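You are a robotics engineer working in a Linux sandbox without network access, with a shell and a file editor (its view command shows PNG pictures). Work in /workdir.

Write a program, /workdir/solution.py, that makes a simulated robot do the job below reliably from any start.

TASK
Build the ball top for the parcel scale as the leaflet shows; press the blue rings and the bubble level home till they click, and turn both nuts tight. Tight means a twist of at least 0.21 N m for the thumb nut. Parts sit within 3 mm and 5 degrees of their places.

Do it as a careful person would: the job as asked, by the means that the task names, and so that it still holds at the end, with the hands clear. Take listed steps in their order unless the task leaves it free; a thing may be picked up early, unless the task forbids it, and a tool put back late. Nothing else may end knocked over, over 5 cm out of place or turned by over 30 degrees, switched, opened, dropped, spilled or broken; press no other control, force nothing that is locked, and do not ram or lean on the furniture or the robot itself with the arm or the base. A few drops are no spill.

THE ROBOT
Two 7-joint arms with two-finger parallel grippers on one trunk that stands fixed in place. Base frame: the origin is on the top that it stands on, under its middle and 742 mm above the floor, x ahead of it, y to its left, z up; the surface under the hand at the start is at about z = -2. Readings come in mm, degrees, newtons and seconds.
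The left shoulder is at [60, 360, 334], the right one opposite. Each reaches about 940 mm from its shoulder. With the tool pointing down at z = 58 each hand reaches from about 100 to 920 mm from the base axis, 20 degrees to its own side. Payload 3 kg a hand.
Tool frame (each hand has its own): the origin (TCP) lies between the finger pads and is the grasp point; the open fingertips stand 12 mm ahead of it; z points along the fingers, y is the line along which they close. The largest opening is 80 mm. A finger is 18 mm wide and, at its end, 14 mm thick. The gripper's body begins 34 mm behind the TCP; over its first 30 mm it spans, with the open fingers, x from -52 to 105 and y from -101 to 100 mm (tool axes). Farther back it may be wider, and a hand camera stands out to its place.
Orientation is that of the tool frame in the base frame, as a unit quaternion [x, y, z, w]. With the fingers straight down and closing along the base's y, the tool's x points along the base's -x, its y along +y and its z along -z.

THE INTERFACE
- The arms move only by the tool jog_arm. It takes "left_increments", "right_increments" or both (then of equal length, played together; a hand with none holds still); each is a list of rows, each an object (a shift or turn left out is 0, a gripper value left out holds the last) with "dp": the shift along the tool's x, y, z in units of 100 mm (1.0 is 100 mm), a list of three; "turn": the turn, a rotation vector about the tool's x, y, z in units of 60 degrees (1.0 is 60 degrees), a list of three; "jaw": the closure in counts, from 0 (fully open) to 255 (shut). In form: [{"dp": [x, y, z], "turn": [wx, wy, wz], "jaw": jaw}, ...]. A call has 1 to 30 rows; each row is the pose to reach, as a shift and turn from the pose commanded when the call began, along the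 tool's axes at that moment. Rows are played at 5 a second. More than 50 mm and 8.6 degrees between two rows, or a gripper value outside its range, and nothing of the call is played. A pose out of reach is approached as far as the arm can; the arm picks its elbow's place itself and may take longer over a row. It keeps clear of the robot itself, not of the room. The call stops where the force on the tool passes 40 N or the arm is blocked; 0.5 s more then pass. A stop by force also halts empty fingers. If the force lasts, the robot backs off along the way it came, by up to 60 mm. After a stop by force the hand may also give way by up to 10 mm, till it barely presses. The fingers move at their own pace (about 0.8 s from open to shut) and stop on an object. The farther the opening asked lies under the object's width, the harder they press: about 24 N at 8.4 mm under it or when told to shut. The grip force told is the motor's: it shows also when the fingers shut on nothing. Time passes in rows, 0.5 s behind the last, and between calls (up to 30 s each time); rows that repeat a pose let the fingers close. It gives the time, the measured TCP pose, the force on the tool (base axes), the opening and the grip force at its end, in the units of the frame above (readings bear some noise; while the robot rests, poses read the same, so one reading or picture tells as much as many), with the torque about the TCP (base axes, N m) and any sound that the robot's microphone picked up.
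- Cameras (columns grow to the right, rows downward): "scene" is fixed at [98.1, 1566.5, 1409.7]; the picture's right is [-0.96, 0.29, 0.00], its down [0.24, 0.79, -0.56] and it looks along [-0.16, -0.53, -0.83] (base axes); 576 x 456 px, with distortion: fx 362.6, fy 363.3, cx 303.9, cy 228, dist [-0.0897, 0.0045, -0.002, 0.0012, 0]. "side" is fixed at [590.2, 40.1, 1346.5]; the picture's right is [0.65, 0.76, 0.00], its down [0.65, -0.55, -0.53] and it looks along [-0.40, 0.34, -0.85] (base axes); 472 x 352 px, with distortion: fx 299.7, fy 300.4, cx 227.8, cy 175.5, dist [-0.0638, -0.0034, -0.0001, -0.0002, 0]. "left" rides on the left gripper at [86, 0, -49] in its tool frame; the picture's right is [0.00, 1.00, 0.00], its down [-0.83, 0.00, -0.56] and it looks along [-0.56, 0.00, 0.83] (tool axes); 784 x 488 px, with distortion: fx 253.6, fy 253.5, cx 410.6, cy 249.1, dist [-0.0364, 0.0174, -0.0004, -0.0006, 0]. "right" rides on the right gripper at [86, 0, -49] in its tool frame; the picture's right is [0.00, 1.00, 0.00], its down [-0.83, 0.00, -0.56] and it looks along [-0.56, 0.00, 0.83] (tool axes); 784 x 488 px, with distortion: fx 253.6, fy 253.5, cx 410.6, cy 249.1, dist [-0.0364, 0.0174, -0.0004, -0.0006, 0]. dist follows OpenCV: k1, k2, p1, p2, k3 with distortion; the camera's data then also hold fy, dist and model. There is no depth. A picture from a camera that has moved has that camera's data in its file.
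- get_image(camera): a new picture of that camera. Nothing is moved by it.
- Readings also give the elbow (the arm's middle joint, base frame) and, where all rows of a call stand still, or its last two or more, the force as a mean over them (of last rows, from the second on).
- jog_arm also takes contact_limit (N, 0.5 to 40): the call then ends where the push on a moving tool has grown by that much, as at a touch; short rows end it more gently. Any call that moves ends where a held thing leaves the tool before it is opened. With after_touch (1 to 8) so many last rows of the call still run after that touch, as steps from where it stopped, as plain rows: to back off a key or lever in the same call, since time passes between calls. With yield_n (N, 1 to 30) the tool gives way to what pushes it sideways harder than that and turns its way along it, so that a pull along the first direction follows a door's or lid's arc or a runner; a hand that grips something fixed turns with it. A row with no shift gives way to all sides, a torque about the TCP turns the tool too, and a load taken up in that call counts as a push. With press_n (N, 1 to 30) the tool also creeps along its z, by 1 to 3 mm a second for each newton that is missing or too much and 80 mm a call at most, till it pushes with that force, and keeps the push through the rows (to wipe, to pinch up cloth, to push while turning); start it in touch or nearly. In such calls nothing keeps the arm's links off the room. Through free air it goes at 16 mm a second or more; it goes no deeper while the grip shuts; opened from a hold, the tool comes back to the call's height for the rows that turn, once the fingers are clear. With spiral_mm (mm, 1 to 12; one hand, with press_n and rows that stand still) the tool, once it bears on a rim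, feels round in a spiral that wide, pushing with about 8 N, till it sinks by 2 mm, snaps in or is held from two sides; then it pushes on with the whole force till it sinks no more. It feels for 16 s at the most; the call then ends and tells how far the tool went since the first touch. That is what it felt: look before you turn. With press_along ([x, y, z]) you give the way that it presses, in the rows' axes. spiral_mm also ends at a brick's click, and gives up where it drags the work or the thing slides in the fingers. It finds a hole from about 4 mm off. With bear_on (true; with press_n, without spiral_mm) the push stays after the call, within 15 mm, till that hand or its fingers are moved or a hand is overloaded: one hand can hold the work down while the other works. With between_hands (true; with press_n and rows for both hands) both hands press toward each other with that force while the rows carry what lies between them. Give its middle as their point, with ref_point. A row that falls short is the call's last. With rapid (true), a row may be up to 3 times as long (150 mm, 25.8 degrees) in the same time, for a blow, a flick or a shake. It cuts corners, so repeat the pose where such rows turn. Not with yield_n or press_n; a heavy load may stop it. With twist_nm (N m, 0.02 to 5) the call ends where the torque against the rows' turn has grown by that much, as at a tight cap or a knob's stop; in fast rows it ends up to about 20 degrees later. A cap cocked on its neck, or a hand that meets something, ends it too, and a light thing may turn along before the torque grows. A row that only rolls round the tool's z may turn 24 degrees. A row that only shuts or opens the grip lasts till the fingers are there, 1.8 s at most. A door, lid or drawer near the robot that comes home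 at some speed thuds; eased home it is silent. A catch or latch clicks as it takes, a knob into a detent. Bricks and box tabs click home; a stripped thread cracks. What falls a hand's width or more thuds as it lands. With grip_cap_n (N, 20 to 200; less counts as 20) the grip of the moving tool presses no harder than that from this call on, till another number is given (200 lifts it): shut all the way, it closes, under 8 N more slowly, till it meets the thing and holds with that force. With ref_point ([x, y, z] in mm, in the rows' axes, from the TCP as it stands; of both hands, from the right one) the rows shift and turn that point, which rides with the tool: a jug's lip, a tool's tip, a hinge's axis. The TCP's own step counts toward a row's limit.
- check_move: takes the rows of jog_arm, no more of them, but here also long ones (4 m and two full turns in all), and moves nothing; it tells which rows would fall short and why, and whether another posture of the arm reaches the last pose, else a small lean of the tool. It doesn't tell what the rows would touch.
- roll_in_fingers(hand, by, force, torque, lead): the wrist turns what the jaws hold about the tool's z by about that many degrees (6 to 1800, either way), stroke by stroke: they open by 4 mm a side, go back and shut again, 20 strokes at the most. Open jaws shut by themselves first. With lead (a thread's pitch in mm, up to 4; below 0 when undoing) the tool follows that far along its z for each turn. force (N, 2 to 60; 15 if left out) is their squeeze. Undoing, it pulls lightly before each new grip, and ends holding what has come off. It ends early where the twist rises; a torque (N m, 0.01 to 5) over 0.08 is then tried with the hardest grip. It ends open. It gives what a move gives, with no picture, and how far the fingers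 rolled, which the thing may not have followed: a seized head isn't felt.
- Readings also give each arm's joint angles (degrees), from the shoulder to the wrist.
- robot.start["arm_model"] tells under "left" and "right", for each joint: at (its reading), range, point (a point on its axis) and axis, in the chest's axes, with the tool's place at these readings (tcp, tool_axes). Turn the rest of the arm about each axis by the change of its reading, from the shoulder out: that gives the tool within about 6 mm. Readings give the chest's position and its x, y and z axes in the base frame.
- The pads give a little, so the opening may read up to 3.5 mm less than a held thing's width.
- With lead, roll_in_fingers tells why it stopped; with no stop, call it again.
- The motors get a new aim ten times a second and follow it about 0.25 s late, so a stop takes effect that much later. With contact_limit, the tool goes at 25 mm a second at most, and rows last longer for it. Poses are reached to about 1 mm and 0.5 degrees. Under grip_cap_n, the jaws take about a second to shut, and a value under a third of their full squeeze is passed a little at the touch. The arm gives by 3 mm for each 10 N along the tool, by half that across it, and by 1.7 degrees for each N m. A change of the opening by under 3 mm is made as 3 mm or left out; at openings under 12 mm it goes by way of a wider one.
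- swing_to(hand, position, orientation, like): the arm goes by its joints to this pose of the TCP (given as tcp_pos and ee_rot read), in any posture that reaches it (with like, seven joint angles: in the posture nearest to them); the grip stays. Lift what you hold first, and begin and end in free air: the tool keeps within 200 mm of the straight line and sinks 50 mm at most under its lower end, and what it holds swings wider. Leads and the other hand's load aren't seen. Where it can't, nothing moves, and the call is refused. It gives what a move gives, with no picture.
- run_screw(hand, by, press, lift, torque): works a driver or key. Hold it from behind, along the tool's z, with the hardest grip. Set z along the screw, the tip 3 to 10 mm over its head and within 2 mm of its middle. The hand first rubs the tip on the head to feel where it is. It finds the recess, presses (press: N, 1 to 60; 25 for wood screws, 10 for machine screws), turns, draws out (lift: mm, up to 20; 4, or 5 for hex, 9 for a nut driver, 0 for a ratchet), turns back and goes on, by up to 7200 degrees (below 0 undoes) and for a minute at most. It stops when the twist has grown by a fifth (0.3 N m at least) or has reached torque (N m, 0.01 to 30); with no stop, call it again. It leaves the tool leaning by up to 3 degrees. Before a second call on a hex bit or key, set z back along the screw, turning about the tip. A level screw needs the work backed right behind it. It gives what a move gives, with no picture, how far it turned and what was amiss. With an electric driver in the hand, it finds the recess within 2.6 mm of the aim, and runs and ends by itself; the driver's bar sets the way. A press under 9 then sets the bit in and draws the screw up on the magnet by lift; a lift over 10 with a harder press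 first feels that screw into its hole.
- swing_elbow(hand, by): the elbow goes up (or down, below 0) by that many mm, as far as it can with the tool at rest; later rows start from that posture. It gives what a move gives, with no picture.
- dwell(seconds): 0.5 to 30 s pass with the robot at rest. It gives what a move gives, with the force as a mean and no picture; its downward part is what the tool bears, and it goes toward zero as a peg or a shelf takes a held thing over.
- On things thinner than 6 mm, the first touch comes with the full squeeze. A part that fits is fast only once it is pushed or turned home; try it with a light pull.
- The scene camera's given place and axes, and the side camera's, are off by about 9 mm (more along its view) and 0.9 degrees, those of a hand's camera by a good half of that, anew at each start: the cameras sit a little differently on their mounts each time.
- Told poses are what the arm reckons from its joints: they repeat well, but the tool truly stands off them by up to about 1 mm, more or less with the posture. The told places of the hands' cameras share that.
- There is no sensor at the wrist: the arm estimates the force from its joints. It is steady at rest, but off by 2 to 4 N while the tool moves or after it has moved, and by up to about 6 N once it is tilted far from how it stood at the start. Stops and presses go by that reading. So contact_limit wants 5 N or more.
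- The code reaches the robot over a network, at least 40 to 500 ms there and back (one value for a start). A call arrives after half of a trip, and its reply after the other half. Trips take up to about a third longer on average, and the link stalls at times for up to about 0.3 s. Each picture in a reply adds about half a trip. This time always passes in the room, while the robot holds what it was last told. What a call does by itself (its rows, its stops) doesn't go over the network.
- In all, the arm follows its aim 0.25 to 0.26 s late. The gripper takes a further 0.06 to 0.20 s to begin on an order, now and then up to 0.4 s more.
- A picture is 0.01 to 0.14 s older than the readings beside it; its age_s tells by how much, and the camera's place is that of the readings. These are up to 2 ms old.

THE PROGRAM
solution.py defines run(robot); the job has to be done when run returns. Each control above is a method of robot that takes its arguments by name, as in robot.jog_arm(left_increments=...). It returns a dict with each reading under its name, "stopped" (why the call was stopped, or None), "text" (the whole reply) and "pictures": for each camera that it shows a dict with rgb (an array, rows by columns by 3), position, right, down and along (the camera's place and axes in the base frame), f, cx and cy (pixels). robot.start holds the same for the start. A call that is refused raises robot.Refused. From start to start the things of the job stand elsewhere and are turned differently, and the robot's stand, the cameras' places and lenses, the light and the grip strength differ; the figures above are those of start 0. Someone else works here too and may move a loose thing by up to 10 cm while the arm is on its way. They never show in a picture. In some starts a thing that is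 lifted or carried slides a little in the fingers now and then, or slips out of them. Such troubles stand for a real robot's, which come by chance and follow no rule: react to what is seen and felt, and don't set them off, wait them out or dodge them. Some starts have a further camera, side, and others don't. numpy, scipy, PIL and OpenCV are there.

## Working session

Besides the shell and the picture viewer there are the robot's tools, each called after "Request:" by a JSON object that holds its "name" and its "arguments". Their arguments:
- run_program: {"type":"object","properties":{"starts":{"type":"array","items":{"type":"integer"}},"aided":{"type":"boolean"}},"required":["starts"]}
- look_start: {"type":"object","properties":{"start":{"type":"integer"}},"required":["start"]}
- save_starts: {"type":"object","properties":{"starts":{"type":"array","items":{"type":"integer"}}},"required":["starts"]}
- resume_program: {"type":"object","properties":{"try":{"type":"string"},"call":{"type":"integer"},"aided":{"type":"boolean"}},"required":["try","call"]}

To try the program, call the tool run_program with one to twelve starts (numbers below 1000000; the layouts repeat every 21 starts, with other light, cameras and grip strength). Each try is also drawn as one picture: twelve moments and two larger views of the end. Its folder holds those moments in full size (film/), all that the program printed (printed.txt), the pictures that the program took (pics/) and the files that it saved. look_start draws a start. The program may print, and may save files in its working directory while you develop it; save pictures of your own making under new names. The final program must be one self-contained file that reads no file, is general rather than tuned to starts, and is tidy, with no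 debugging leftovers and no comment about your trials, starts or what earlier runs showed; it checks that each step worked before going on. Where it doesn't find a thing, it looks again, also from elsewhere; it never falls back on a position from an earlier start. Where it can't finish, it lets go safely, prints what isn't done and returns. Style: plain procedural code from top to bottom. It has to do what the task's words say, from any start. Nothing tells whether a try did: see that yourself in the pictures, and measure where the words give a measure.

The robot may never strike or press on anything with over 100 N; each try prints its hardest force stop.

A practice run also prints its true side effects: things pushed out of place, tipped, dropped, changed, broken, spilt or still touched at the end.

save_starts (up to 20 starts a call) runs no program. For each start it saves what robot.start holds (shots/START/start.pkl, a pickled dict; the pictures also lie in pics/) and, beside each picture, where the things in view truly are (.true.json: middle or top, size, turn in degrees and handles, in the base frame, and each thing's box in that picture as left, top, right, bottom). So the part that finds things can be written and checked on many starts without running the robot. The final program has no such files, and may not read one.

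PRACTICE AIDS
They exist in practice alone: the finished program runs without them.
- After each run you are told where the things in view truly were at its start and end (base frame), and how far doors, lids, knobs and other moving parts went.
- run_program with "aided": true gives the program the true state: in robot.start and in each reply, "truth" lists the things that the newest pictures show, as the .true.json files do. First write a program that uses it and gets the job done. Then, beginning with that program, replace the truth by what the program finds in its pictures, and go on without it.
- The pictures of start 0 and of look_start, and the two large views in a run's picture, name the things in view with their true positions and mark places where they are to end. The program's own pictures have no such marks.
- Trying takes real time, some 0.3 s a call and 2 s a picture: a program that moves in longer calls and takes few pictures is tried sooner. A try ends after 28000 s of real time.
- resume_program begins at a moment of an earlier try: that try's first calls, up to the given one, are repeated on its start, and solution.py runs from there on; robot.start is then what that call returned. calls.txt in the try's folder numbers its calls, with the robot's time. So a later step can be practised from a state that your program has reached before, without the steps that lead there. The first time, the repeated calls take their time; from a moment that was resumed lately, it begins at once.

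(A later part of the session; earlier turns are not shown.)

```bash
cd /workdir && cat src/55_room.py src/60_parts.py
```

```text
# ---------------------------------------------------------------- the room

def stereo_points(w, first, second):
    """Points on the edges in the room that two pictures agree on."""
    eye, other_eye = camera_pose(first)[0], camera_pose(second)[0]
    base, right, span = np.linalg.norm(other_eye - eye), unit(other_eye - eye), 160
    down = unit(np.cross(right, UP))
    lens = np.array([[250, 0, 500 + span], [0, 250, 500], [0, 0, 1]])
    to_rays = np.array([right, down, np.cross(right, down)]).T @ np.linalg.inv(lens)
    least = 250 * base / (eye[2] - w.bench + 40)
    pair = []
    for view, slide in ((first, 0), (second, least)):
        matrix = view.lens @ camera_pose(view)[1].T @ to_rays @ [[1, 0, -slide], [0, 1, 0], [0, 0, 1]]
        layers = np.dstack([view.rgb, cv2.erode(view.uncovered, np.ones((5, 5)))])
        pair.append(warp(layers, matrix, (1000 + span, 1000)))
    left, top, width, height = cv2.boundingRect(np.uint8(pair[0][:, span:, 3] > 0.99))
    one, two = (image[top:top + height, left:left + span + width] for image in pair)
    matcher = cv2.StereoSGBM_create(0, span, 3, P1=216, P2=1300, disp12MaxDiff=1, preFilterCap=63, uniquenessRatio=12,
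                                    speckleWindowSize=40, speckleRange=1, mode=cv2.STEREO_SGBM_MODE_HH4)
    strips = zip(*(np.array_split(np.uint8(np.minimum(image[..., :3], 255)), 4) for image in (one, two)))
    slides = np.vstack([matcher.compute(*strip) for strip in strips]) / 16
    rows, columns = np.indices(slides.shape)
    two = sample(two, np.stack([columns - slides, rows], -1))
    good = (slides > 0) & (one[..., 3] * two[..., 3] > 0.99) & (cv2.blur(np.abs(one - two).sum(2), (3, 3)) < 30)
    across, along = (np.abs(cv2.Sobel(one, -1, *order, scale=1 / 8)).max(2) for order in ((1, 0), (0, 1)))
    slope = np.hypot(across, along)
    good &= (across > 3) & (across > 0.4 * slope) & (slope > 0.8 * cv2.dilate(slope, np.ones((5, 5))))
    rays = np.c_[columns[good] + left, rows[good] + top, np.ones(good.sum())] @ to_rays.T
    return eye + rays * (250 * base / (least + slides[good]))[:, None]


def count_votes(clouds):
    """For each point of the clouds, how many of them have a point in the same small cube."""
    keys = [np.floor(cloud / 6 + 1000).astype(np.int64) @ [1, 2000, 4000000] for cloud in clouds]
    cubes, counts = np.unique(np.concatenate([np.unique(key) for key in keys]), return_counts=True)
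    return counts[np.searchsorted(cubes, np.concatenate(keys))]


def find_boards(w, points):
    """A height map of the large leaning boards among the points, each as a clean plane."""
    boards, spots, points = np.zeros(MAP_SHAPE, np.float32), map_points(), points - w.bench * UP
    points = points[points[:, 2] > 60]
    taken = np.zeros(MAP_SHAPE, np.uint8)
    taken[cells(points)] = 1
    labels, stats = cv2.connectedComponentsWithStats(grow(1 - grow(1 - grow(taken, 15), 30), 24))[1:3]
    for label in 1 + np.flatnonzero(stats[1:, cv2.CC_STAT_AREA] * CELL ** 2 > 10000):
        own = points[labels[cells(points)] == label]
        flat, weight = np.c_[own[:, :2], np.ones(len(own))], np.ones(len(own))
        for scale in (30, 15, 8, 5, 5):
            plane = np.linalg.lstsq(flat * weight[:, None], own[:, 2] * weight, rcond=None)[0]
            weight = 1 / (1 + ((flat @ plane - own[:, 2]) / scale) ** 2)
        if np.mean(weight > 0.3) > 0.6:
            own, foot, height = own[weight > 0.3], unit([-plane[1], plane[0]]), spots @ plane[:2] + plane[2]
            ends, top = np.percentile(own[:, :2] @ foot, [0.3, 99.7]), np.percentile(own[:, 2], 99.95)
            inset = np.minimum(spots @ foot - ends[0], ends[1] - spots @ foot)
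            within = (inset > 0) & (height > -4) & (height < top + 80 * (inset > 50))
            boards[within] = np.maximum(boards, np.clip(height, 4, top + 5))[within]
    return boards


def find_wall(w, views, points):
    """The wall's normal and distance: the edge where it meets the bench, or else the line behind all points.

    The top of the shadow at the wall's foot may show as a clearer edge, five cells behind the true one.
    """
    chart = make_chart(w.platter, 750, CELL)
    edges = blend(views, chart, w.bench, faintest=2.0)[1]
    taken = np.zeros(MAP_SHAPE, np.float32)
    taken[cells(points)] = 1
    things = map_points()[(taken > 0) & (cv2.blur(taken, (5, 5)) > 0.2)] - w.platter[:2]
    lines = []
    for angle in np.radians(w.ahead + np.arange(-15, 15.1, 0.25)):
        normal = np.array([np.cos(angle), np.sin(angle)])
        hindmost = np.sort(things @ normal)[-15:][0]
        band = np.rint(((chart.points - w.platter[:2]) @ normal - hindmost) / CELL).astype(int) + 9
        near = (band >= 0) & (band < 50)
        length = np.bincount(band[near], np.maximum((edges[near] * np.exp(-2j * angle)).real - 0.2, 0), 50) * CELL
        best = 5 + length[5:].argmax()
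        if length[best] > 60:
            true = best - 5 * (length[best - 5] > length[best] / 3)
            lines.append((length[best], hindmost + (true - 9) * CELL, normal))
        else:
            lines.append((-hindmost, hindmost, normal))
    w.dbg, depth, normal = max(lines, key=lambda found: found[0])
    return normal, depth + normal @ w.platter[:2]


def map_room(w, views):
    """Makes a height map of all that stands on the bench, and of the wall behind it."""
    eyes = [camera_pose(view)[0] for view in views]
    clouds = [stereo_points(w, views[i], views[j]) for i in range(len(views)) for j in range(i)
              if 50 < np.linalg.norm(eyes[i] - eyes[j]) < 130 + 0.22 * eyes[i][2] and abs(eyes[i][2] - eyes[j][2]) < 80]
    clouds = [c[(c[:, 2] > w.bench - 8) & (np.linalg.norm(c[:, :2] - w.platter[:2], axis=1) < 900)] for c in clouds]
    points, votes = np.vstack(clouds), count_votes(clouds)
    w.tall = find_boards(w, points[votes >= 2])
    points = points[votes >= np.where(points[:, 2] > w.bench + 40, 4, 3)]
    for hand in SIDE:
        points = points[np.linalg.norm((points - shoulder(hand))[:, :2], axis=1) > 75 + 0.4 * points[:, 2]]
    w.room = np.zeros(MAP_SHAPE, np.float32)
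    np.maximum.at(w.room, cells(points), points[:, 2] - w.bench)
    w.room = np.where(grow(w.tall, 9) > 0, w.tall, w.room)
    for view in views:
        mask_tall_things(w, view)
    w.wall = find_wall(w, views, points)
    w.room[map_points() @ w.wall[0] > w.wall[1]] = WALL_HEIGHT


def find_platter(w):
    """Looks over the bench from close to each shoulder till the platter shows; gives that picture."""
    for hand in SIDE:
        park(w, OTHER[hand])
        for height, distance, slant in ((HIGH_SURVEY, 400, 12), (470, 520, 22), (470, 300, 0)):
            for bearing in np.array([0, -40, 40]) * SIDE[hand]:
                spot = shoulder(hand) + turn([0, 0, bearing]) @ [distance, 0, 0]
                view = look_at(w, hand, spot, height, bearing, slant)
                w.platter = view and spot_platter(w, view)
                if w.platter is not None:
                    return view
    return None


def look_round(w, hand, spots, height):
    views = []
    for x, y, yaw, slant in spots:
        spot = w.platter[:3] + turn([0, 0, w.ahead]) @ [x, y, 0]
        if np.linalg.norm(spot - shoulder(hand)) > 130:
            views.append(look_at(w, hand, spot, height, w.ahead + yaw, slant))
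    return [view for view in views if view]


def look_closely(w):
    """Pictures of all the bench round the platter, and into the gaps beside the leaflet."""
    views = look_round(w, w.main, LOW_SPOTS, LOW_SURVEY)
    for side in (-1, 1):
        views += look_round(w, w.main, np.array(GAP_SPOTS) * [1, side, side, 1], LOW_SURVEY + 70)
    return views


def measure_room(w, views):
    measure_mount(views)
    w.platter = fit_platter(w, views, w.platter, (20, 20, 20, 20, 0.001), calibrate=True)[0]
    w.bench = w.platter[2] - PLATTER_TOP
    map_room(w, views)


def survey(w):
    """Finds the platter, the bench's height, the camera's mount and what is in the way; gives the closer pictures."""
    set_obstacles(w, np.full(MAP_SHAPE, TALLEST_THING))
    for hand in SIDE:
        measure_mount([make_view(w, hand, w.reading["pictures"][hand])])
    for hand in SIDE:
        shift_by(w, hand, max(TALLEST_THING + 50 - w.aim[hand][0][2], 0) * UP)
        park(w, hand)
    first = find_platter(w)
    if not first:
        raise Unfinished("the platter wasn't found")
    w.main, askew = first.hand, 45 + 15 * SIDE[first.hand]
    w.ahead = (w.platter[3] + askew) % 90 - askew
    behind = (map_points() - w.platter[:2]) @ turn([0, 0, w.ahead])[:2, 0] > 270
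    set_obstacles(w, np.where(behind, WALL_HEIGHT, TALLEST_THING))
    high = [first] + look_round(w, w.main, HIGH_SPOTS, HIGH_SURVEY)
    measure_room(w, high)
    set_obstacles(w, np.maximum(grow(w.room, 15) + 15, 120))
    low = look_closely(w)
    measure_room(w, high + low)
    return low


# ---------------------------------------------------------------- finding the parts

def ramp(values, none, full):
    return np.clip((values - none) / (full - none), 0, 1)


def glint_score(views, chart, z):
    """How steadily a small bright glint shows at height z; a ball has one from every side."""
    score, total = 0, 0.05
    for view in views:
        size = 2 * int(2600 / (camera_pose(view)[0][2] - z)) + 3
        grey = np.float32(view.rgb).min(2)
        glint = cv2.morphologyEx(grey, cv2.MORPH_TOPHAT, np.ones((size, size)))
        glint, weight = flatten(view, chart, z, ramp(glint, 15, 50) * ramp(grey, 120, 170))
        near = cv2.dilate(glint, cv2.getStructuringElement(cv2.MORPH_ELLIPSE, (5, 5)))
        body = band_mean(flatten(view, chart, z, grey)[0], chart, 5, 9)
        alone = ramp(band_mean(glint, chart, 8, 14), 0.35, 0.1) * ramp(body, 175, 150) * ramp(body, 55, 80)
        score, total = score + weight * near * alone, total + weight
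    return cv2.GaussianBlur(score / total, (0, 0), 1.2)


def part_score(kind, views, chart, base):
    """For each cell, from 0 to 1, how much it looks as if a round part stood there on that base height."""
    if kind == "ball":
        return np.max([glint_score(views, chart, base + z) for z in (19, 25)], 0)
    colour, edges, _ = blend(views, chart, base + KINDS[kind].height)
    grey = colour.mean(2) + 8
    red, green, blue = np.moveaxis(colour, 2, 0) / grey
    plain = ramp(np.ptp(colour, axis=2) / grey, 0.4, 0.2)
    if kind == "fallen cup":
        busy = band_mean(np.abs(blend(views, chart, base + 28)[1]), chart, 0, 18)
        return 5 * busy * band_mean(plain, chart, 0, 20) ** 3
    if kind == "ring":
        tint = ramp(blue - red, 0.15, 0.4)
        shape = np.minimum(circle_score(edges, chart, 11.3), circle_score(edges, chart, 20))
        return shape * band_mean(tint, chart, 13, 18) * ramp(band_mean(tint, chart, 0, 5), 1.0, 0.7)
    if kind == "nut":
        face = band_mean(grey, chart, 5, 11)
        dark = ramp(face / band_mean(grey, chart, 18, 23), 1.0, 0.8) * ramp(face, 120, 95)
        even = ramp(band_mean(np.abs(edges), chart, 6.5, 11), 0.58, 0.36)
        holed = ramp(band_mean(grey, chart, 0, 3) / face, 1.15, 1.0)
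        return circle_score(edges, chart, 14.3) * dark * even * holed * band_mean(plain, chart, 0, 12)
    if kind == "level":
        tint = ramp(green - blue, 0.1, 0.25) * ramp(green - red, -0.05, 0.02)
        return band_mean(tint, chart, 2, 6) * (1 - band_mean(tint, chart, 11, 16))
    collar = np.minimum(circle_score(edges, chart, 13), circle_score(edges, chart, 16.5))
    flange = circle_score(blend(views, chart, base + 23)[1], chart, 19)
    metal = ramp(band_mean(grey, chart, 13.5, 16) / band_mean(grey, chart, 22, 26), 0.7, 0.9)
    return (collar + np.minimum(collar, flange)) / 1.5 * metal * band_mean(plain, chart, 0, 17) ** 3


def bar_poses(views, chart, base):
    """The poses of the long orange patches of about the bar's size."""
    colour = blend(views, chart, base + 20)[0]
    red, green, blue = np.moveaxis(colour, 2, 0) / (colour.mean(2) + 8)
    orange = cv2.morphologyEx(np.uint8((red - blue > 0.6) & (green - blue > 0.15)), cv2.MORPH_CLOSE, np.ones((5, 5)))
    for outline in cv2.findContours(orange.T.copy(), cv2.RETR_EXTERNAL, cv2.CHAIN_APPROX_NONE)[0]:
        middle, sides, yaw = cv2.minAreaRect(outline)
        if abs(max(sides) * chart.step - 2 * BAR_HALF) < 45 and 10 < min(sides) * chart.step < 60:
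            middle = chart.points[0, 0] + np.array(middle) * chart.step
            yield np.array([*middle, base, yaw + 90 * (sides[0] < sides[1]), 0])


def cup_contour(eye):
    """The edges and flanks of a cup that show from any side, in its own frame."""
    pieces = [circle((0, 0, z), radius) for radius, z in ((15, 0), (19, 20), (19, 23), (16, 32), (12.75, 32))]
    for radius, bottom, top in CUP_STEPS:
        graze = np.degrees(np.arccos(radius / max(np.hypot(*eye[:2]), radius)))
        for flank in turn(np.outer(heading(eye) + np.array([-graze, -30, -10, 10, 30, graze]), UP))[..., 0] * radius:
            pieces.append(line(flank + bottom * UP, flank + top * UP, (top - bottom) // 2))
    contour = np.vstack(pieces)
    x, y, z = (contour[:, :1] + unit(eye - contour[:, :1]) * np.arange(1, 30)[:, None]).T
    hidden = [(np.hypot(x, y) < radius - 0.1) & (z > bottom) & (z < top) for radius, bottom, top in CUP_STEPS]
    return contour[~np.any(hidden, (0, 1))]


def part_contour(kind, eye):
    """The edges of a part that show from the eye, in the part's own frame."""
    if kind == "fallen cup":
        return placed(cup_contour((eye - FALLEN_CUP[:3]) @ pose_axes(FALLEN_CUP)), FALLEN_CUP)
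    if KINDS[kind].length:
        top, foot = (rectangle((BAR_HALF, KINDS[kind].radius), z, (30, 12)) for z in (KINDS[kind].height, 0))
        return np.vstack([top[np.abs(facing(top, eye) - 0.1) > 0.1], foot[facing(foot, eye) > 0.05]]
                         + [circle((x, 0, 26), 3.5, 16) for x in (-BAR_HOLE, BAR_HOLE) if kind == "bar"])
    if kind == "ball":
        sight = unit(eye - 12.5 * UP)
        across = unit(np.cross(sight, [1, 0, 0]))
        return circle((0, 0, 0), 12.55) @ np.array([across, np.cross(sight, across), sight]) + [12.5 * UP, 0 * UP]
    rims = [(circle((0, 0, z), radius, int(8 + 2 * radius)), half) for radius, z, half in KINDS[kind].rims]
    return np.vstack([rim[half * facing(rim, eye) >= 0.25 * (half > 0)] for rim, half in rims])


def fit_part(kind, views, pose, spread, reaches):
    return fit_pose(views, lambda eye: part_contour(kind, eye), pose, spread, reaches)


def likeliest_shift(kind, views, pose, shifts, spread):
    return best_shift(views, lambda eye: part_contour(kind, eye), pose, shifts, spread)


def footprint(kind, pose, points, margin=0.0):
    """Which of the points on the bench a part covers."""
    local = np.abs((points - pose[:2]) @ turn([0, 0, pose[3]])[:2, :2])
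    if KINDS[kind].length:
        return (local < [max(KINDS[kind].length / 2, 24) + margin, KINDS[kind].radius + margin]).all(-1)
    return np.hypot(local[..., 0], local[..., 1]) < KINDS[kind].radius + margin


def ball_rise(views, pose):
    """How far a ball lies over its supposed base, from where the lines of sight through its glint meet."""
    chart, normal, pull = make_chart(pose, 10, 0.5), 0.01 * np.eye(3), np.zeros(3)
    for view in views:
        rgb, weight = flatten(view, chart, pose[2] + GLINT_HEIGHT)
        grey = rgb.min(2).ravel()
        glint = np.average(chart.points.reshape(-1, 2), 0, np.maximum(2 * grey - grey.max() - np.median(grey), 1e-9))
        sight = unit(camera_pose(view)[0] - pose[:3])
        across = weight.min() * (np.eye(3) - np.outer(sight, sight))
        normal, pull = normal + across, pull + across[:, :2] @ (glint - pose[:2])
    return np.clip(np.linalg.solve(normal, pull)[2], 0, 9)


def sight_of(view, pose):
    """How well a picture shows a place; about 1 from 300 mm above it."""
    return flatten(view, make_chart(pose, 20, 2.5), pose[2], view.clear)[1].mean()


def measure_part(kind, views, pose, score):
    """A part with its pose, from the pictures that show it best, and scored anew by how well its contour fits."""
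    sights = np.array([sight_of(view, pose) for view in views])
    near = [views[k] for k in np.argsort(-sights)[:8 if kind == "ball" else 5] if sights[k] >= sights.max() / 8]
    if kind == "ball":
        pose = likeliest_shift(kind, near, pose + [0, 0, ball_rise(near, pose), 0, 0], shift_grid(6, 6, 0), 5)[0]
    elif kind == "bar":
        shifts = (shift_grid(16, 10, 16, step=2) + 16 * UP) @ pose_axes(pose).T
        tried = [(shape, *likeliest_shift(shape, near, pose + [0, 0, 0, 0, tilt], shifts, 20))
                 for shape in ("bar", "fallen bar") for tilt in range(-18, 19, 6)]
        fits = [(shape, *fit_part(shape, near, guess, (4, 4, 4, 6, 6), (4, 3, 2, 2)))
                for shape, guess, _ in sorted(tried, key=lambda found: -found[2])[:6]]
        kind, pose, score = max(((shape, *likeliest_shift(shape, near, guess, np.zeros((1, 3)), 1))
                                 for shape, guess, _ in fits), key=lambda found: found[2])
    elif kind == "fallen cup":
        tried = [likeliest_shift(kind, near, pose + [0, 0, 0, yaw, 0], shift_grid(20, 20, 0, step=1), 60)
                 for yaw in range(0, 360, 12)]
        pose, fit = max(tried, key=lambda found: found[1])
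        pose, score = fit_part(kind, near, pose, (2, 2, 1, 10, 0.01), (2, 2))[0], 2.3 * fit
    else:
        pose = fit_part(kind, near, pose, (4, 4, 1, 6, 0.01), (3, 2, 2))[0]
    if not KINDS[kind].length:
        score = 0.35 * score + 0.9 * likeliest_shift(kind, near[:5], pose, shift_grid(1, 1, 0), 5)[1]
    return SimpleNamespace(kind=kind, pose=pose, score=score)


def spot_parts(w, kind, views, chart, base, free, count):
    """The likeliest parts of a kind that lie at a base height on the free cells of a chart."""
    if kind == "bar":
        rough = [(pose, 1) for pose in bar_poses(views, chart, base)]
    else:
        score = part_score(kind, views, chart, base) * free
        if kind == "fallen cup":
            score *= band_mean(free & (w.room[cells(chart.points)] < 3), chart, 0, 22) ** 3
        places, scores = peaks(score, chart, 1.4 * KINDS[kind].radius, count + 4)
        rough = [(np.array([*place, base, 0, 0]), score) for place, score in zip(places, scores)]
    found = [measure_part(kind, views, pose, score) for pose, score in rough if score > LEAST_SCORE]
    w.robot.note("   spotted", kind, round(base), [(*p[:2].round().tolist(), round(float(s), 2)) for p, s in rough], [(p.kind, p.pose.round().tolist(), round(float(p.score), 2)) for p in found]) if KINDS[kind].length else 0
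    return sorted((part for part in found if part.score > LEAST_SCORE), key=lambda part: -part.score)[:count]


def misses(w, part):
    """How often picking up has failed at a part's place."""
    return sum(np.linalg.norm(place - part.pose[:3]) < 8 for place in w.misses)


def missing(w, kind):
    """How many parts of a kind are neither built in nor surely located."""
    sure = [part for part in w.parts if misses(w, part) < 2]
    return max(len(KINDS[kind].spots) - sum(part.kind.endswith(kind) for part in sure + w.built), 0)


def list_parts(w, views, middle, reach):
    """Renews the list of the loose parts round a place: on the bench, and else fallen over or onto the platter."""
    chart = make_chart(middle, reach + 25, 1.25)
    free = (w.room[cells(chart.points)] < 70) & (np.abs(chart.points - middle[:2]).max(2) < reach)
    for x, y, z, radius in FIXED_SPHERES[FIXED_SPHERES[:, 2] < 50]:
        free &= np.linalg.norm(chart.points - [x, y], axis=2) > radius + 24
    w.parts = [part for part in w.parts
               if np.abs(part.pose[:2] - middle[:2]).max() > reach - KINDS[part.kind].length / 2
               or misses(w, part) > 1 or sum(sight_of(view, part.pose) for view in views) < 1]
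    for part in w.parts:
        free &= ~footprint(part.kind, part.pose, chart.points, 8)
    for part in w.built:
        free &= ~footprint(part.kind, seat_pose(w, part.kind, part.spot), chart.points, 12 * (part.kind == "nut"))
    layers = ((0, ~platter_footprint(w, chart.points, 8)), (PLATTER_TOP, platter_footprint(w, chart.points, 0)))
    for base, area in layers:
        for kind in ("bar", "ring", "level", "nut", "cup", "ball", "fallen cup"):
            count = missing(w, kind.split()[-1])
            for part in spot_parts(w, kind, views, chart, w.bench + base, free & area, count) if count else ():
                w.parts.append(part)
                free &= ~footprint(part.kind, part.pose, chart.points, 8)


def note_obstacles(w, but=None):
    """Renews the height map from the room, the platter and all the parts but one."""
    heights, points = np.maximum(w.room, 2.5), map_points()
    heights[platter_footprint(w, points, 1)] = PLATTER_TOP
    for x, y, length, width, rounding, top in BODY_BLOCKS:
        heights[np.linalg.norm((np.abs(points - [x, y]) - [length, width]).clip(0), axis=2) < rounding] = top - w.bench
    for stud in STUDS:
        heights[np.linalg.norm(points - on_platter(w, stud)[:2], axis=2) < 5] = STUD_TOP
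    for part in w.built:
        part.pose = seat_pose(w, part.kind, part.spot)
    for part in w.parts + w.built:
        if part is not but:
            covered = footprint(part.kind, part.pose, points, 1)
            heights[covered] = np.maximum(heights[covered], part.pose[2] - w.bench + KINDS[part.kind].height)
    set_obstacles(w, heights)
```

```bash
cd /workdir && cat src/70_pick.py
```

```text
# ---------------------------------------------------------------- picking up

def make_hold(kind, hand, pose, tool):
    """How a part at that pose lies in a hand at that pose."""
    place, axes = tool
    return SimpleNamespace(kind=kind, hand=hand, offset=(pose[:3] - place) @ axes, axes=axes.T @ pose_axes(pose))


def held_pose(hold, tool):
    along = (tool[1] @ hold.axes)[:, 0]
    return np.array([*(tool[0] + tool[1] @ hold.offset), heading(along), -np.degrees(np.arcsin(along[2]))])


def tool_for(hold, base, yaw):
    """The tool's pose that has the held part upright with its base at that place."""
    axes = turn([0, 0, yaw]) @ hold.axes.T
    return base - axes @ hold.offset, axes


def tip_depth(axes):
    """How far the fingers' lowest corner lies under the TCP."""
    return FINGERTIP * abs(axes[2, 2]) + 9 * abs(axes[2, 0])


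def base_height(w, hold):
    return held_pose(hold, pose_of(w, hold.hand))[2] - w.bench


def part_outline(kind):
    """Points round a part, in its own frame."""
    middles, radius = np.arange(-100, 101, 10) if kind.endswith("bar") else [0], KINDS[kind].radius + 2
    return np.vstack([circle((x, 0, z), radius, 8)[:, 0] for x in middles for z in (0, KINDS[kind].height)])


def note_load(w, hold):
    w.load[hold.hand] = hold.offset + part_outline(hold.kind) @ hold.axes.T


def release_height(hold):
    """How low the part's base is taken: to its seat, but a ball only till the fingertips are near the cup's rim."""
    place, axes = tool_for(hold, np.zeros(3), 0)
    return KINDS["ball"].entry + 1.8 - place[2] + tip_depth(axes) if hold.kind == "ball" else KINDS[hold.kind].seat


def plan_setting(w, hold, spot):
    """From which side to bring a held part to its spot, or None."""
    yaws = np.arange(0, 360, 180 if hold.kind == "bar" else 10)
    base = on_platter(w, spot, release_height(hold))
    places, axes = map(np.array, zip(*(tool_for(hold, base, w.platter[3] + yaw) for yaw in yaws)))
    off_middle = np.linalg.norm((places + axes @ CAMERA_IN_TOOL - w.platter[:3])[:, :2], axis=1)
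    plan = best_pose(w, hold.hand, places, axes, (off_middle / 150) ** 2, KINDS[hold.kind].width + 9,
                     KINDS[hold.kind].entry + HOVER - release_height(hold), unwound=hold.kind == "nut")
    if plan:
        plan.yaw, plan.hold = yaws[plan.index], hold
    return plan


def plain_grasps(kind, pitch):
    """Grasps as rows of the TCP's x, y and z from the part's base, the hand's roll and its yaw.

    A fallen cup is taken with the wrist toward its mouth, and a fallen bar so that one end is free for the other hand.
    """
    yaws, slides = range(0, 360, 10), [0]
    if kind.endswith("bar"):
        yaws, slides = (0, 180), range(-96, 97 if kind == "bar" else -23, 24)
    if kind == "fallen cup":
        yaws = [180 * (pitch < 0)]
    height = KINDS[kind].grip - FINGERTIP + tip_depth(tool_axes(0, pitch))
    return np.array([(slide, 0, height, 0, yaw) for slide in slides for yaw in yaws])


def roomiest_grasps(w, part, pitch, opening):
    """Varies each plain grasp bit by bit to gain room; gives the grasps, their tool poses and what the changes cost."""
    kind, plain = KINDS[part.kind], plain_grasps(part.kind, pitch)[:, None]
    most = np.array((4, opening / 2 - kind.radius - 3) + ((6, 12, 0) if kind.length else (3, 5, 8)))
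    limits = np.array([-most * [1, 1, 0, 1, 1], most])
    limits[int(pitch > 0), 0] += np.clip(pitch / 6, -5.5, 5.5)
    grasps, count = plain[:, 0], 500 // len(plain)
    for _ in range(10):
        changes = w.random.standard_cauchy((len(plain), count, 5)) / 3 * (w.random.random((len(plain), count, 5)) < 0.4)
        changes[:, 0] = 0
        changes = np.clip(grasps[:, None] - plain + changes * most, *limits)
        grasps = (plain + changes).reshape(-1, 5)
        costs = (np.abs(plain[..., 0]) / 12 + np.abs(changes) @ [1, 0.25, 0.5, 0.4, 0.01]).ravel()
        frames = pose_axes(part.pose) @ turn(np.outer(grasps[:, 4], UP))
        places = part.pose[:3] + (frames @ grasps[:, :3, None])[..., 0]
        axes = frames @ turn(np.outer(grasps[:, 3], [1, 0, 0])) @ tool_axes(0, pitch)
        best = (costs + cramp(w, places, axes, opening)).reshape(-1, count).argmin(1) + count * np.arange(len(plain))
        grasps = grasps[best]
    return grasps, places[best], axes[best], costs[best]


def plan_grasp(w, part, hand, pitch):
    """The best way for a hand to grasp a part with that pitch, or None; other openings may gain room."""
    radius, best, lowest = KINDS[part.kind].radius, None, COLLISION
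    for opening, extra in ((2 * radius + 12, 0), (2 * radius + 6, 1.5), (80, 2)):
        if best and best.cost < extra + 2.5 or np.linalg.norm(part.pose[:3] - shoulder(hand)) > 1000:
            break
        grasps, places, axes, costs = roomiest_grasps(w, part, pitch, opening)
        totals = costs + extra + cramp(w, places, axes, opening)
        costs, lowest = np.where(totals < lowest, costs + extra, np.inf), np.minimum(lowest, totals)
        plan = best_pose(w, hand, places, axes, costs, opening, LIFT, roundabout=True)
        if plan and (not best or plan.cost < best.cost):
            best, centred = plan, grasps[plan.index, :3] * [1, 0, 1]
            best.hold = make_hold(part.kind, hand, np.zeros(5), (centred, tool_axes(0, pitch)))
            best.dbg = grasps[plan.index].round().astype(int), 0, [hand_room(w, best.place[None], best.axes[None], o, b)[0] for o, b in zip(np.split(hand_outline(opening), [FINGER_POINTS]), (0, .3))], best.out.round()
    return best


def choose_grasp(w, part, spot):
    """The best grasp of either hand; it is direct if the part can go to its spot without being put down first."""
    note_obstacles(w, but=part)
    best = None
    for hand in (w.main, OTHER[w.main]):
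        for pitch in KINDS[part.kind].pitches:
            extra = abs(pitch) / 3 + 4 * (hand != w.main)
            plan = None if best and best.cost < extra + 0.5 else plan_grasp(w, part, hand, pitch)
            if plan:
                setting = spot and abs(pitch) <= KINDS[part.kind].lean and plan_setting(w, plan.hold, spot)
                plan.part, plan.direct = part, bool(setting)
                plan.cost += extra + (max(setting.cost - 3, 0) if plan.direct else 10)
                best = plan if not best or plan.cost < best.cost else best
    note_obstacles(w)
    return best


def use_hand(w, hand):
    """Gets the other arm out of the way, and measures this hand's camera mount on the platter if that's still due."""
    park(w, OTHER[hand])
    if not w.mount[hand][3:].any():
        set_opening(w, hand, 80)
        bearing = heading(w.platter[:3] - shoulder(hand))
        views = [look_at(w, hand, w.platter, height, bearing + yaw, 22)
                 for height, yaw in ((330, 0), (240, -30), (240, 30))]
        views = list(filter(None, views))
        if views:
            measure_mount(views)
            fit_platter(w, views, w.platter, (0.5, 0.5, 0.5, 0.1, 0.001), calibrate=True)


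def approach(w, plan):
    """Brings the open hand to the top of a plan's retreat; tells whether it got there."""
    use_hand(w, plan.hand)
    set_opening(w, plan.hand, plan.opening)
    return swing(w, plan.hand, plan.joints)


def spot_again(w, part, view):
    """The pose of a part in a close picture, or None if it isn't about where it was.

    A grazing view can't tell how far off the part is, so that is left as it was.
    """
    pose = part.pose
    if KINDS[part.kind].length:
        pose, fit = likeliest_shift(part.kind, [view], pose, shift_grid(5, 5, 0), 3)
        pose, share = fit_part(part.kind, [view], pose, (3, 3, 1, 2, 0.01), (5, 3, 2))
        w.robot.note("   seen again", part.kind, round(share, 2), round(fit, 2), pose - part.pose)
        return pose if (fit > 0.12 if part.kind == "fallen cup" else share > 0.6) else None
    score = part_score(part.kind, [view], make_chart(pose, 35, 1.25), pose[2])[22:35, 22:35].max()
    pose, fit = likeliest_shift(part.kind, [view], pose, shift_grid(7, 7, 0), 0.5 if part.kind == "ball" else 3)
    if part.kind != "ball":
        pose = fit_part(part.kind, [view], pose, (2, 2, 0.5, 0.01, 0.01), (2, 2))[0]
    w.robot.note("   seen again", part.kind, round(score, 2), round(fit, 2), pose[:3] - part.pose[:3])
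    sight = unit(pose[:3] - camera_pose(view)[0])
    grazing = sight[2] > -0.5
    if grazing:
        pose[:2] -= unit(sight[:2]) * (unit(sight[:2]) @ (pose - part.pose)[:2])
    return pose if fit + score / 2 > (0.42 if part.kind == "ball" or grazing else 0.7) else None


def feel_down(w, hand, depth, speed=12.0, force=6):
    """Lowers the hand slowly; tells whether it went all the way without meeting that force."""
    return shift_by(w, hand, -depth * UP, speed=speed, contact_limit=force)


def grip(w, hand):
    play(w, hand, [{"jaw": 255}] * 2)
    return w.reading[hand + "_opening"]


def holding(w, hold):
    excess = w.reading[hold.hand + "_opening"] - KINDS[hold.kind].width
    return -9 < excess < 4 and "left the tool" not in w.reading["text"]


def let_go(w, hand, opening):
    play(w, hand, [{"jaw": jaw_counts(opening)}] * 3)
    w.load[hand] = np.zeros((0, 3))


def withdraw(w, plan):
    """Takes the hand out along its planned retreat."""
    corner = np.append(w.aim[plan.hand][0][:2], max(plan.place[2] + plan.lift, w.aim[plan.hand][0][2]))
    for place in (corner, plan.place + plan.out)[:1 + plan.out[:2].any()]:
        move(w, plan.hand, place, speed=80 if plan.lift <= LIFT else 40)
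        if "left the tool" in w.reading["text"]:
            move(w, plan.hand, place, speed=40)


def reach_in(w, grasp, place, axes):
    """Lowers the open hand round a part, by feel where it is among things; tells whether it got there."""
    hand, outline = grasp.hand, place + hand_outline(grasp.opening) @ axes.T
    if grasp.lift < LIFT:
        free = grasp.lift - 8
        move(w, hand, place + grasp.lift * UP, axes, speed=25, contact_limit=10)
    else:
        free = (np.maximum(w.hand_maps[2][cells(outline)], 27) + w.bench - outline[:, 2]).max()
        free = min(free + 5, LIFT - 10)
        move(w, hand, place + (free + 8) * UP, axes, speed=80)
    if not w.reading["stopped"] and steer(w, hand, place + free * UP, axes, speed=30):
        feel_down(w, hand, pose_of(w, hand)[0][2] - place[2], speed=16)
    if pose_of(w, hand)[0][2] < place[2] - 0.7:
        shift_by(w, hand, 1.2 * UP)
    return np.linalg.norm(pose_of(w, hand)[0] - place) < 4.5


def enter_gap(w, grasp):
    """Takes the hand down between tall things by feel, clear of the wall if it touches that; tells whether it did."""
    hand, top = grasp.hand, grasp.place + grasp.lift * UP
    if not steer(w, hand, top, grasp.axes, speed=8, contact_limit=10):
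        shift_by(w, hand, np.append(-1.5 * w.wall[0], 0))
    return np.linalg.norm(pose_of(w, hand)[0] - top) < 7 and feel_down(w, hand, grasp.lift - LIFT, speed=16, force=12)


def pick_up(w, part, grasp):
    """Looks at the part from close above, grasps it and lifts it; gives how it is held, or None."""
    hand, hold, place = grasp.hand, grasp.hold, grasp.place
    near = grasp.lift <= LIFT or enter_gap(w, grasp)
    pose = spot_again(w, part, take_picture(w, hand)) if near else None
    if pose is not None:
        swivel = turn([0, 0, pose[3] - part.pose[3]])
        place, axes, part.pose = pose[:3] + swivel @ (place - part.pose[:3]), swivel @ grasp.axes, pose
        near = reach_in(w, grasp, place, axes)
    if pose is None or not near:
        w.dead_ends[hand].append(grasp.joints)
        withdraw(w, grasp)
        return None
    if grip(w, hand) > KINDS[part.kind].width + 4 and part.kind == "cup":
        let_go(w, hand, grasp.opening)
        shift_by(w, hand, 2.5 * UP)
        grip(w, hand)
    hold.offset += (place - pose_of(w, hand)[0]) @ axes * [1, 0, 1]
    if holding(w, hold):
        w.parts = [other for other in w.parts if other is not part]
        note_load(w, hold)
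        note_obstacles(w)
    else:
        let_go(w, hand, grasp.opening)
    withdraw(w, grasp)
    return hold if holding(w, hold) else None


def plain_hold(kind, hand, pitch=0, slide=0):
    return make_hold(kind, hand, np.zeros(5), (np.array([slide, 0, KINDS[kind].grip]), tool_axes(0, pitch)))


def plain_setting(w, kind, spot):
    """How either hand can best set a part of that kind on its spot, or None."""
    for pitch in (pitch for pitch in KINDS[kind].pitches if abs(pitch) <= KINDS[kind].lean):
        plans = list(filter(None, (plan_setting(w, plain_hold(kind, hand, pitch), spot) for hand in SIDE)))
        if plans:
            return min(plans, key=lambda plan: plan.cost + 3 * (plan.hand != w.main))
    return None


def put_down(w, hold, taker):
    """Sets a held part on a free patch of the bench within easy reach of the taker; tells whether it did."""
    hand, kind = hold.hand, KINDS[hold.kind]
    spots = make_chart(w.platter, 400, 25).points.reshape(-1, 2)
    spots = spots[(spots @ w.wall[0] > w.front) & ~w.reserved[cells(spots)]]
    spots = np.c_[spots, np.full(len(spots), w.bench + 1)]
    tools = [tool_for(hold, spots, yaw) for yaw in range(0, 360, 30)]
    places, axes = np.vstack([tool[0] for tool in tools]), np.repeat([tool[1] for tool in tools], len(spots), 0)
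    costs = 4.0 * (len(MARGINS) - hand_room(w, places + 2 * UP, axes, w.load[hand], below=0)) ** 2
    costs += w.random.random(len(places)) + np.linalg.norm(places - w.aim[hand][0], axis=1) / 150
    costs += sum(((np.linalg.norm(places - shoulder(each), axis=1) - 540) / 130) ** 2 for each in (hand, taker))
    plan = best_pose(w, hand, places, axes, np.where(costs < 30, costs, np.inf), kind.width + 9, LIFT)
    if not plan or not swing(w, hand, plan.joints):
        return False
    move(w, hand, plan.place + 15 * UP, plan.axes, speed=80)
    feel_down(w, hand, 20)
    if not holding(w, hold):
        return False
    x, y, _, yaw, _ = held_pose(hold, pose_of(w, hand))
    w.parts.append(SimpleNamespace(kind=hold.kind.split()[-1], pose=np.array([x, y, w.bench, yaw, 0]), score=2))
    let_go(w, hand, kind.width + 9)
    withdraw(w, plan)
    note_obstacles(w)
    return True


def right_cup(w, hold):
    """Reckons a fallen cup as upright in the hand, so that putting it down pitches the hand the other way."""
    pitch = np.degrees(np.arcsin(hold.axes[0, 2]))
    axes = tool_axes(0, np.clip(pitch - np.sign(pitch) * FALLEN_CUP[4], -30, 46)).T
    hold.offset, hold.axes = hold.offset + 19 * hold.axes[:, 2] + FALLEN_CUP[0] * axes[:, 2], axes
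    note_load(w, hold)
    return hold


def hand_over(w, hold, kind):
    """Holds a fallen bar or an upturned part out sideways, and takes it by its top with the other hand."""
    giver, taker = hold.hand, OTHER[hold.hand]
    places = np.array(list(product((260, 320), (-100, 0, 100), (200, 290, 380))), float)
    sideways = np.repeat([turn([-90 * SIDE[giver], 0, 0]) @ TOOL_DOWN], len(places), 0)
    cramped = len(MARGINS) - hand_room(w, places, sideways, np.vstack([w.load[giver], shift_grid(120, 80, 280, step=40)]))
    offer = best_pose(w, giver, places, sideways, np.abs(places[:, 1:]).sum(1) / 100 + 5 * cramped, 80, 10)
    if not offer or not swing(w, giver, offer.joints):
        return hold
    place, axes = pose_of(w, giver)
    along, across, top = (axes @ hold.axes).T
    middle = place + axes @ hold.offset + KINDS[hold.kind].height / 2 * top
    taken = plain_hold(kind, taker, slide=(along @ (middle - place) - 115) * (kind == "bar"))
    ways = [(-along, np.sign(across[2]) * across)] if kind == "bar" else [(across, -top), (-across, -top)]
    axes = np.array([np.c_[x, np.cross(z, x), z] @ taken.axes.T for x, z in ways])
    grasps = middle - axes @ (taken.offset + KINDS[kind].height / 2 * taken.axes[:, 2])
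    plan = best_pose(w, taker, grasps - 100 * axes[:, :, 2] - 10 * UP, axes, np.zeros(len(axes)), 60, 10)
    set_opening(w, taker, 60)
    if plan and swing(w, taker, plan.joints):
        move(w, taker, grasps[plan.index], speed=20, contact_limit=10)
        got = np.linalg.norm(pose_of(w, taker)[0] - grasps[plan.index]) < 3 and grip(w, taker) and holding(w, taken)
        hold = taken if got else hold
        note_load(w, hold)
        let_go(w, OTHER[hold.hand], 60)
        shift_by(w, OTHER[hold.hand], -100 * w.aim[OTHER[hold.hand]][1][:, 2], speed=80)
    park(w, OTHER[hold.hand])
    return hold
```

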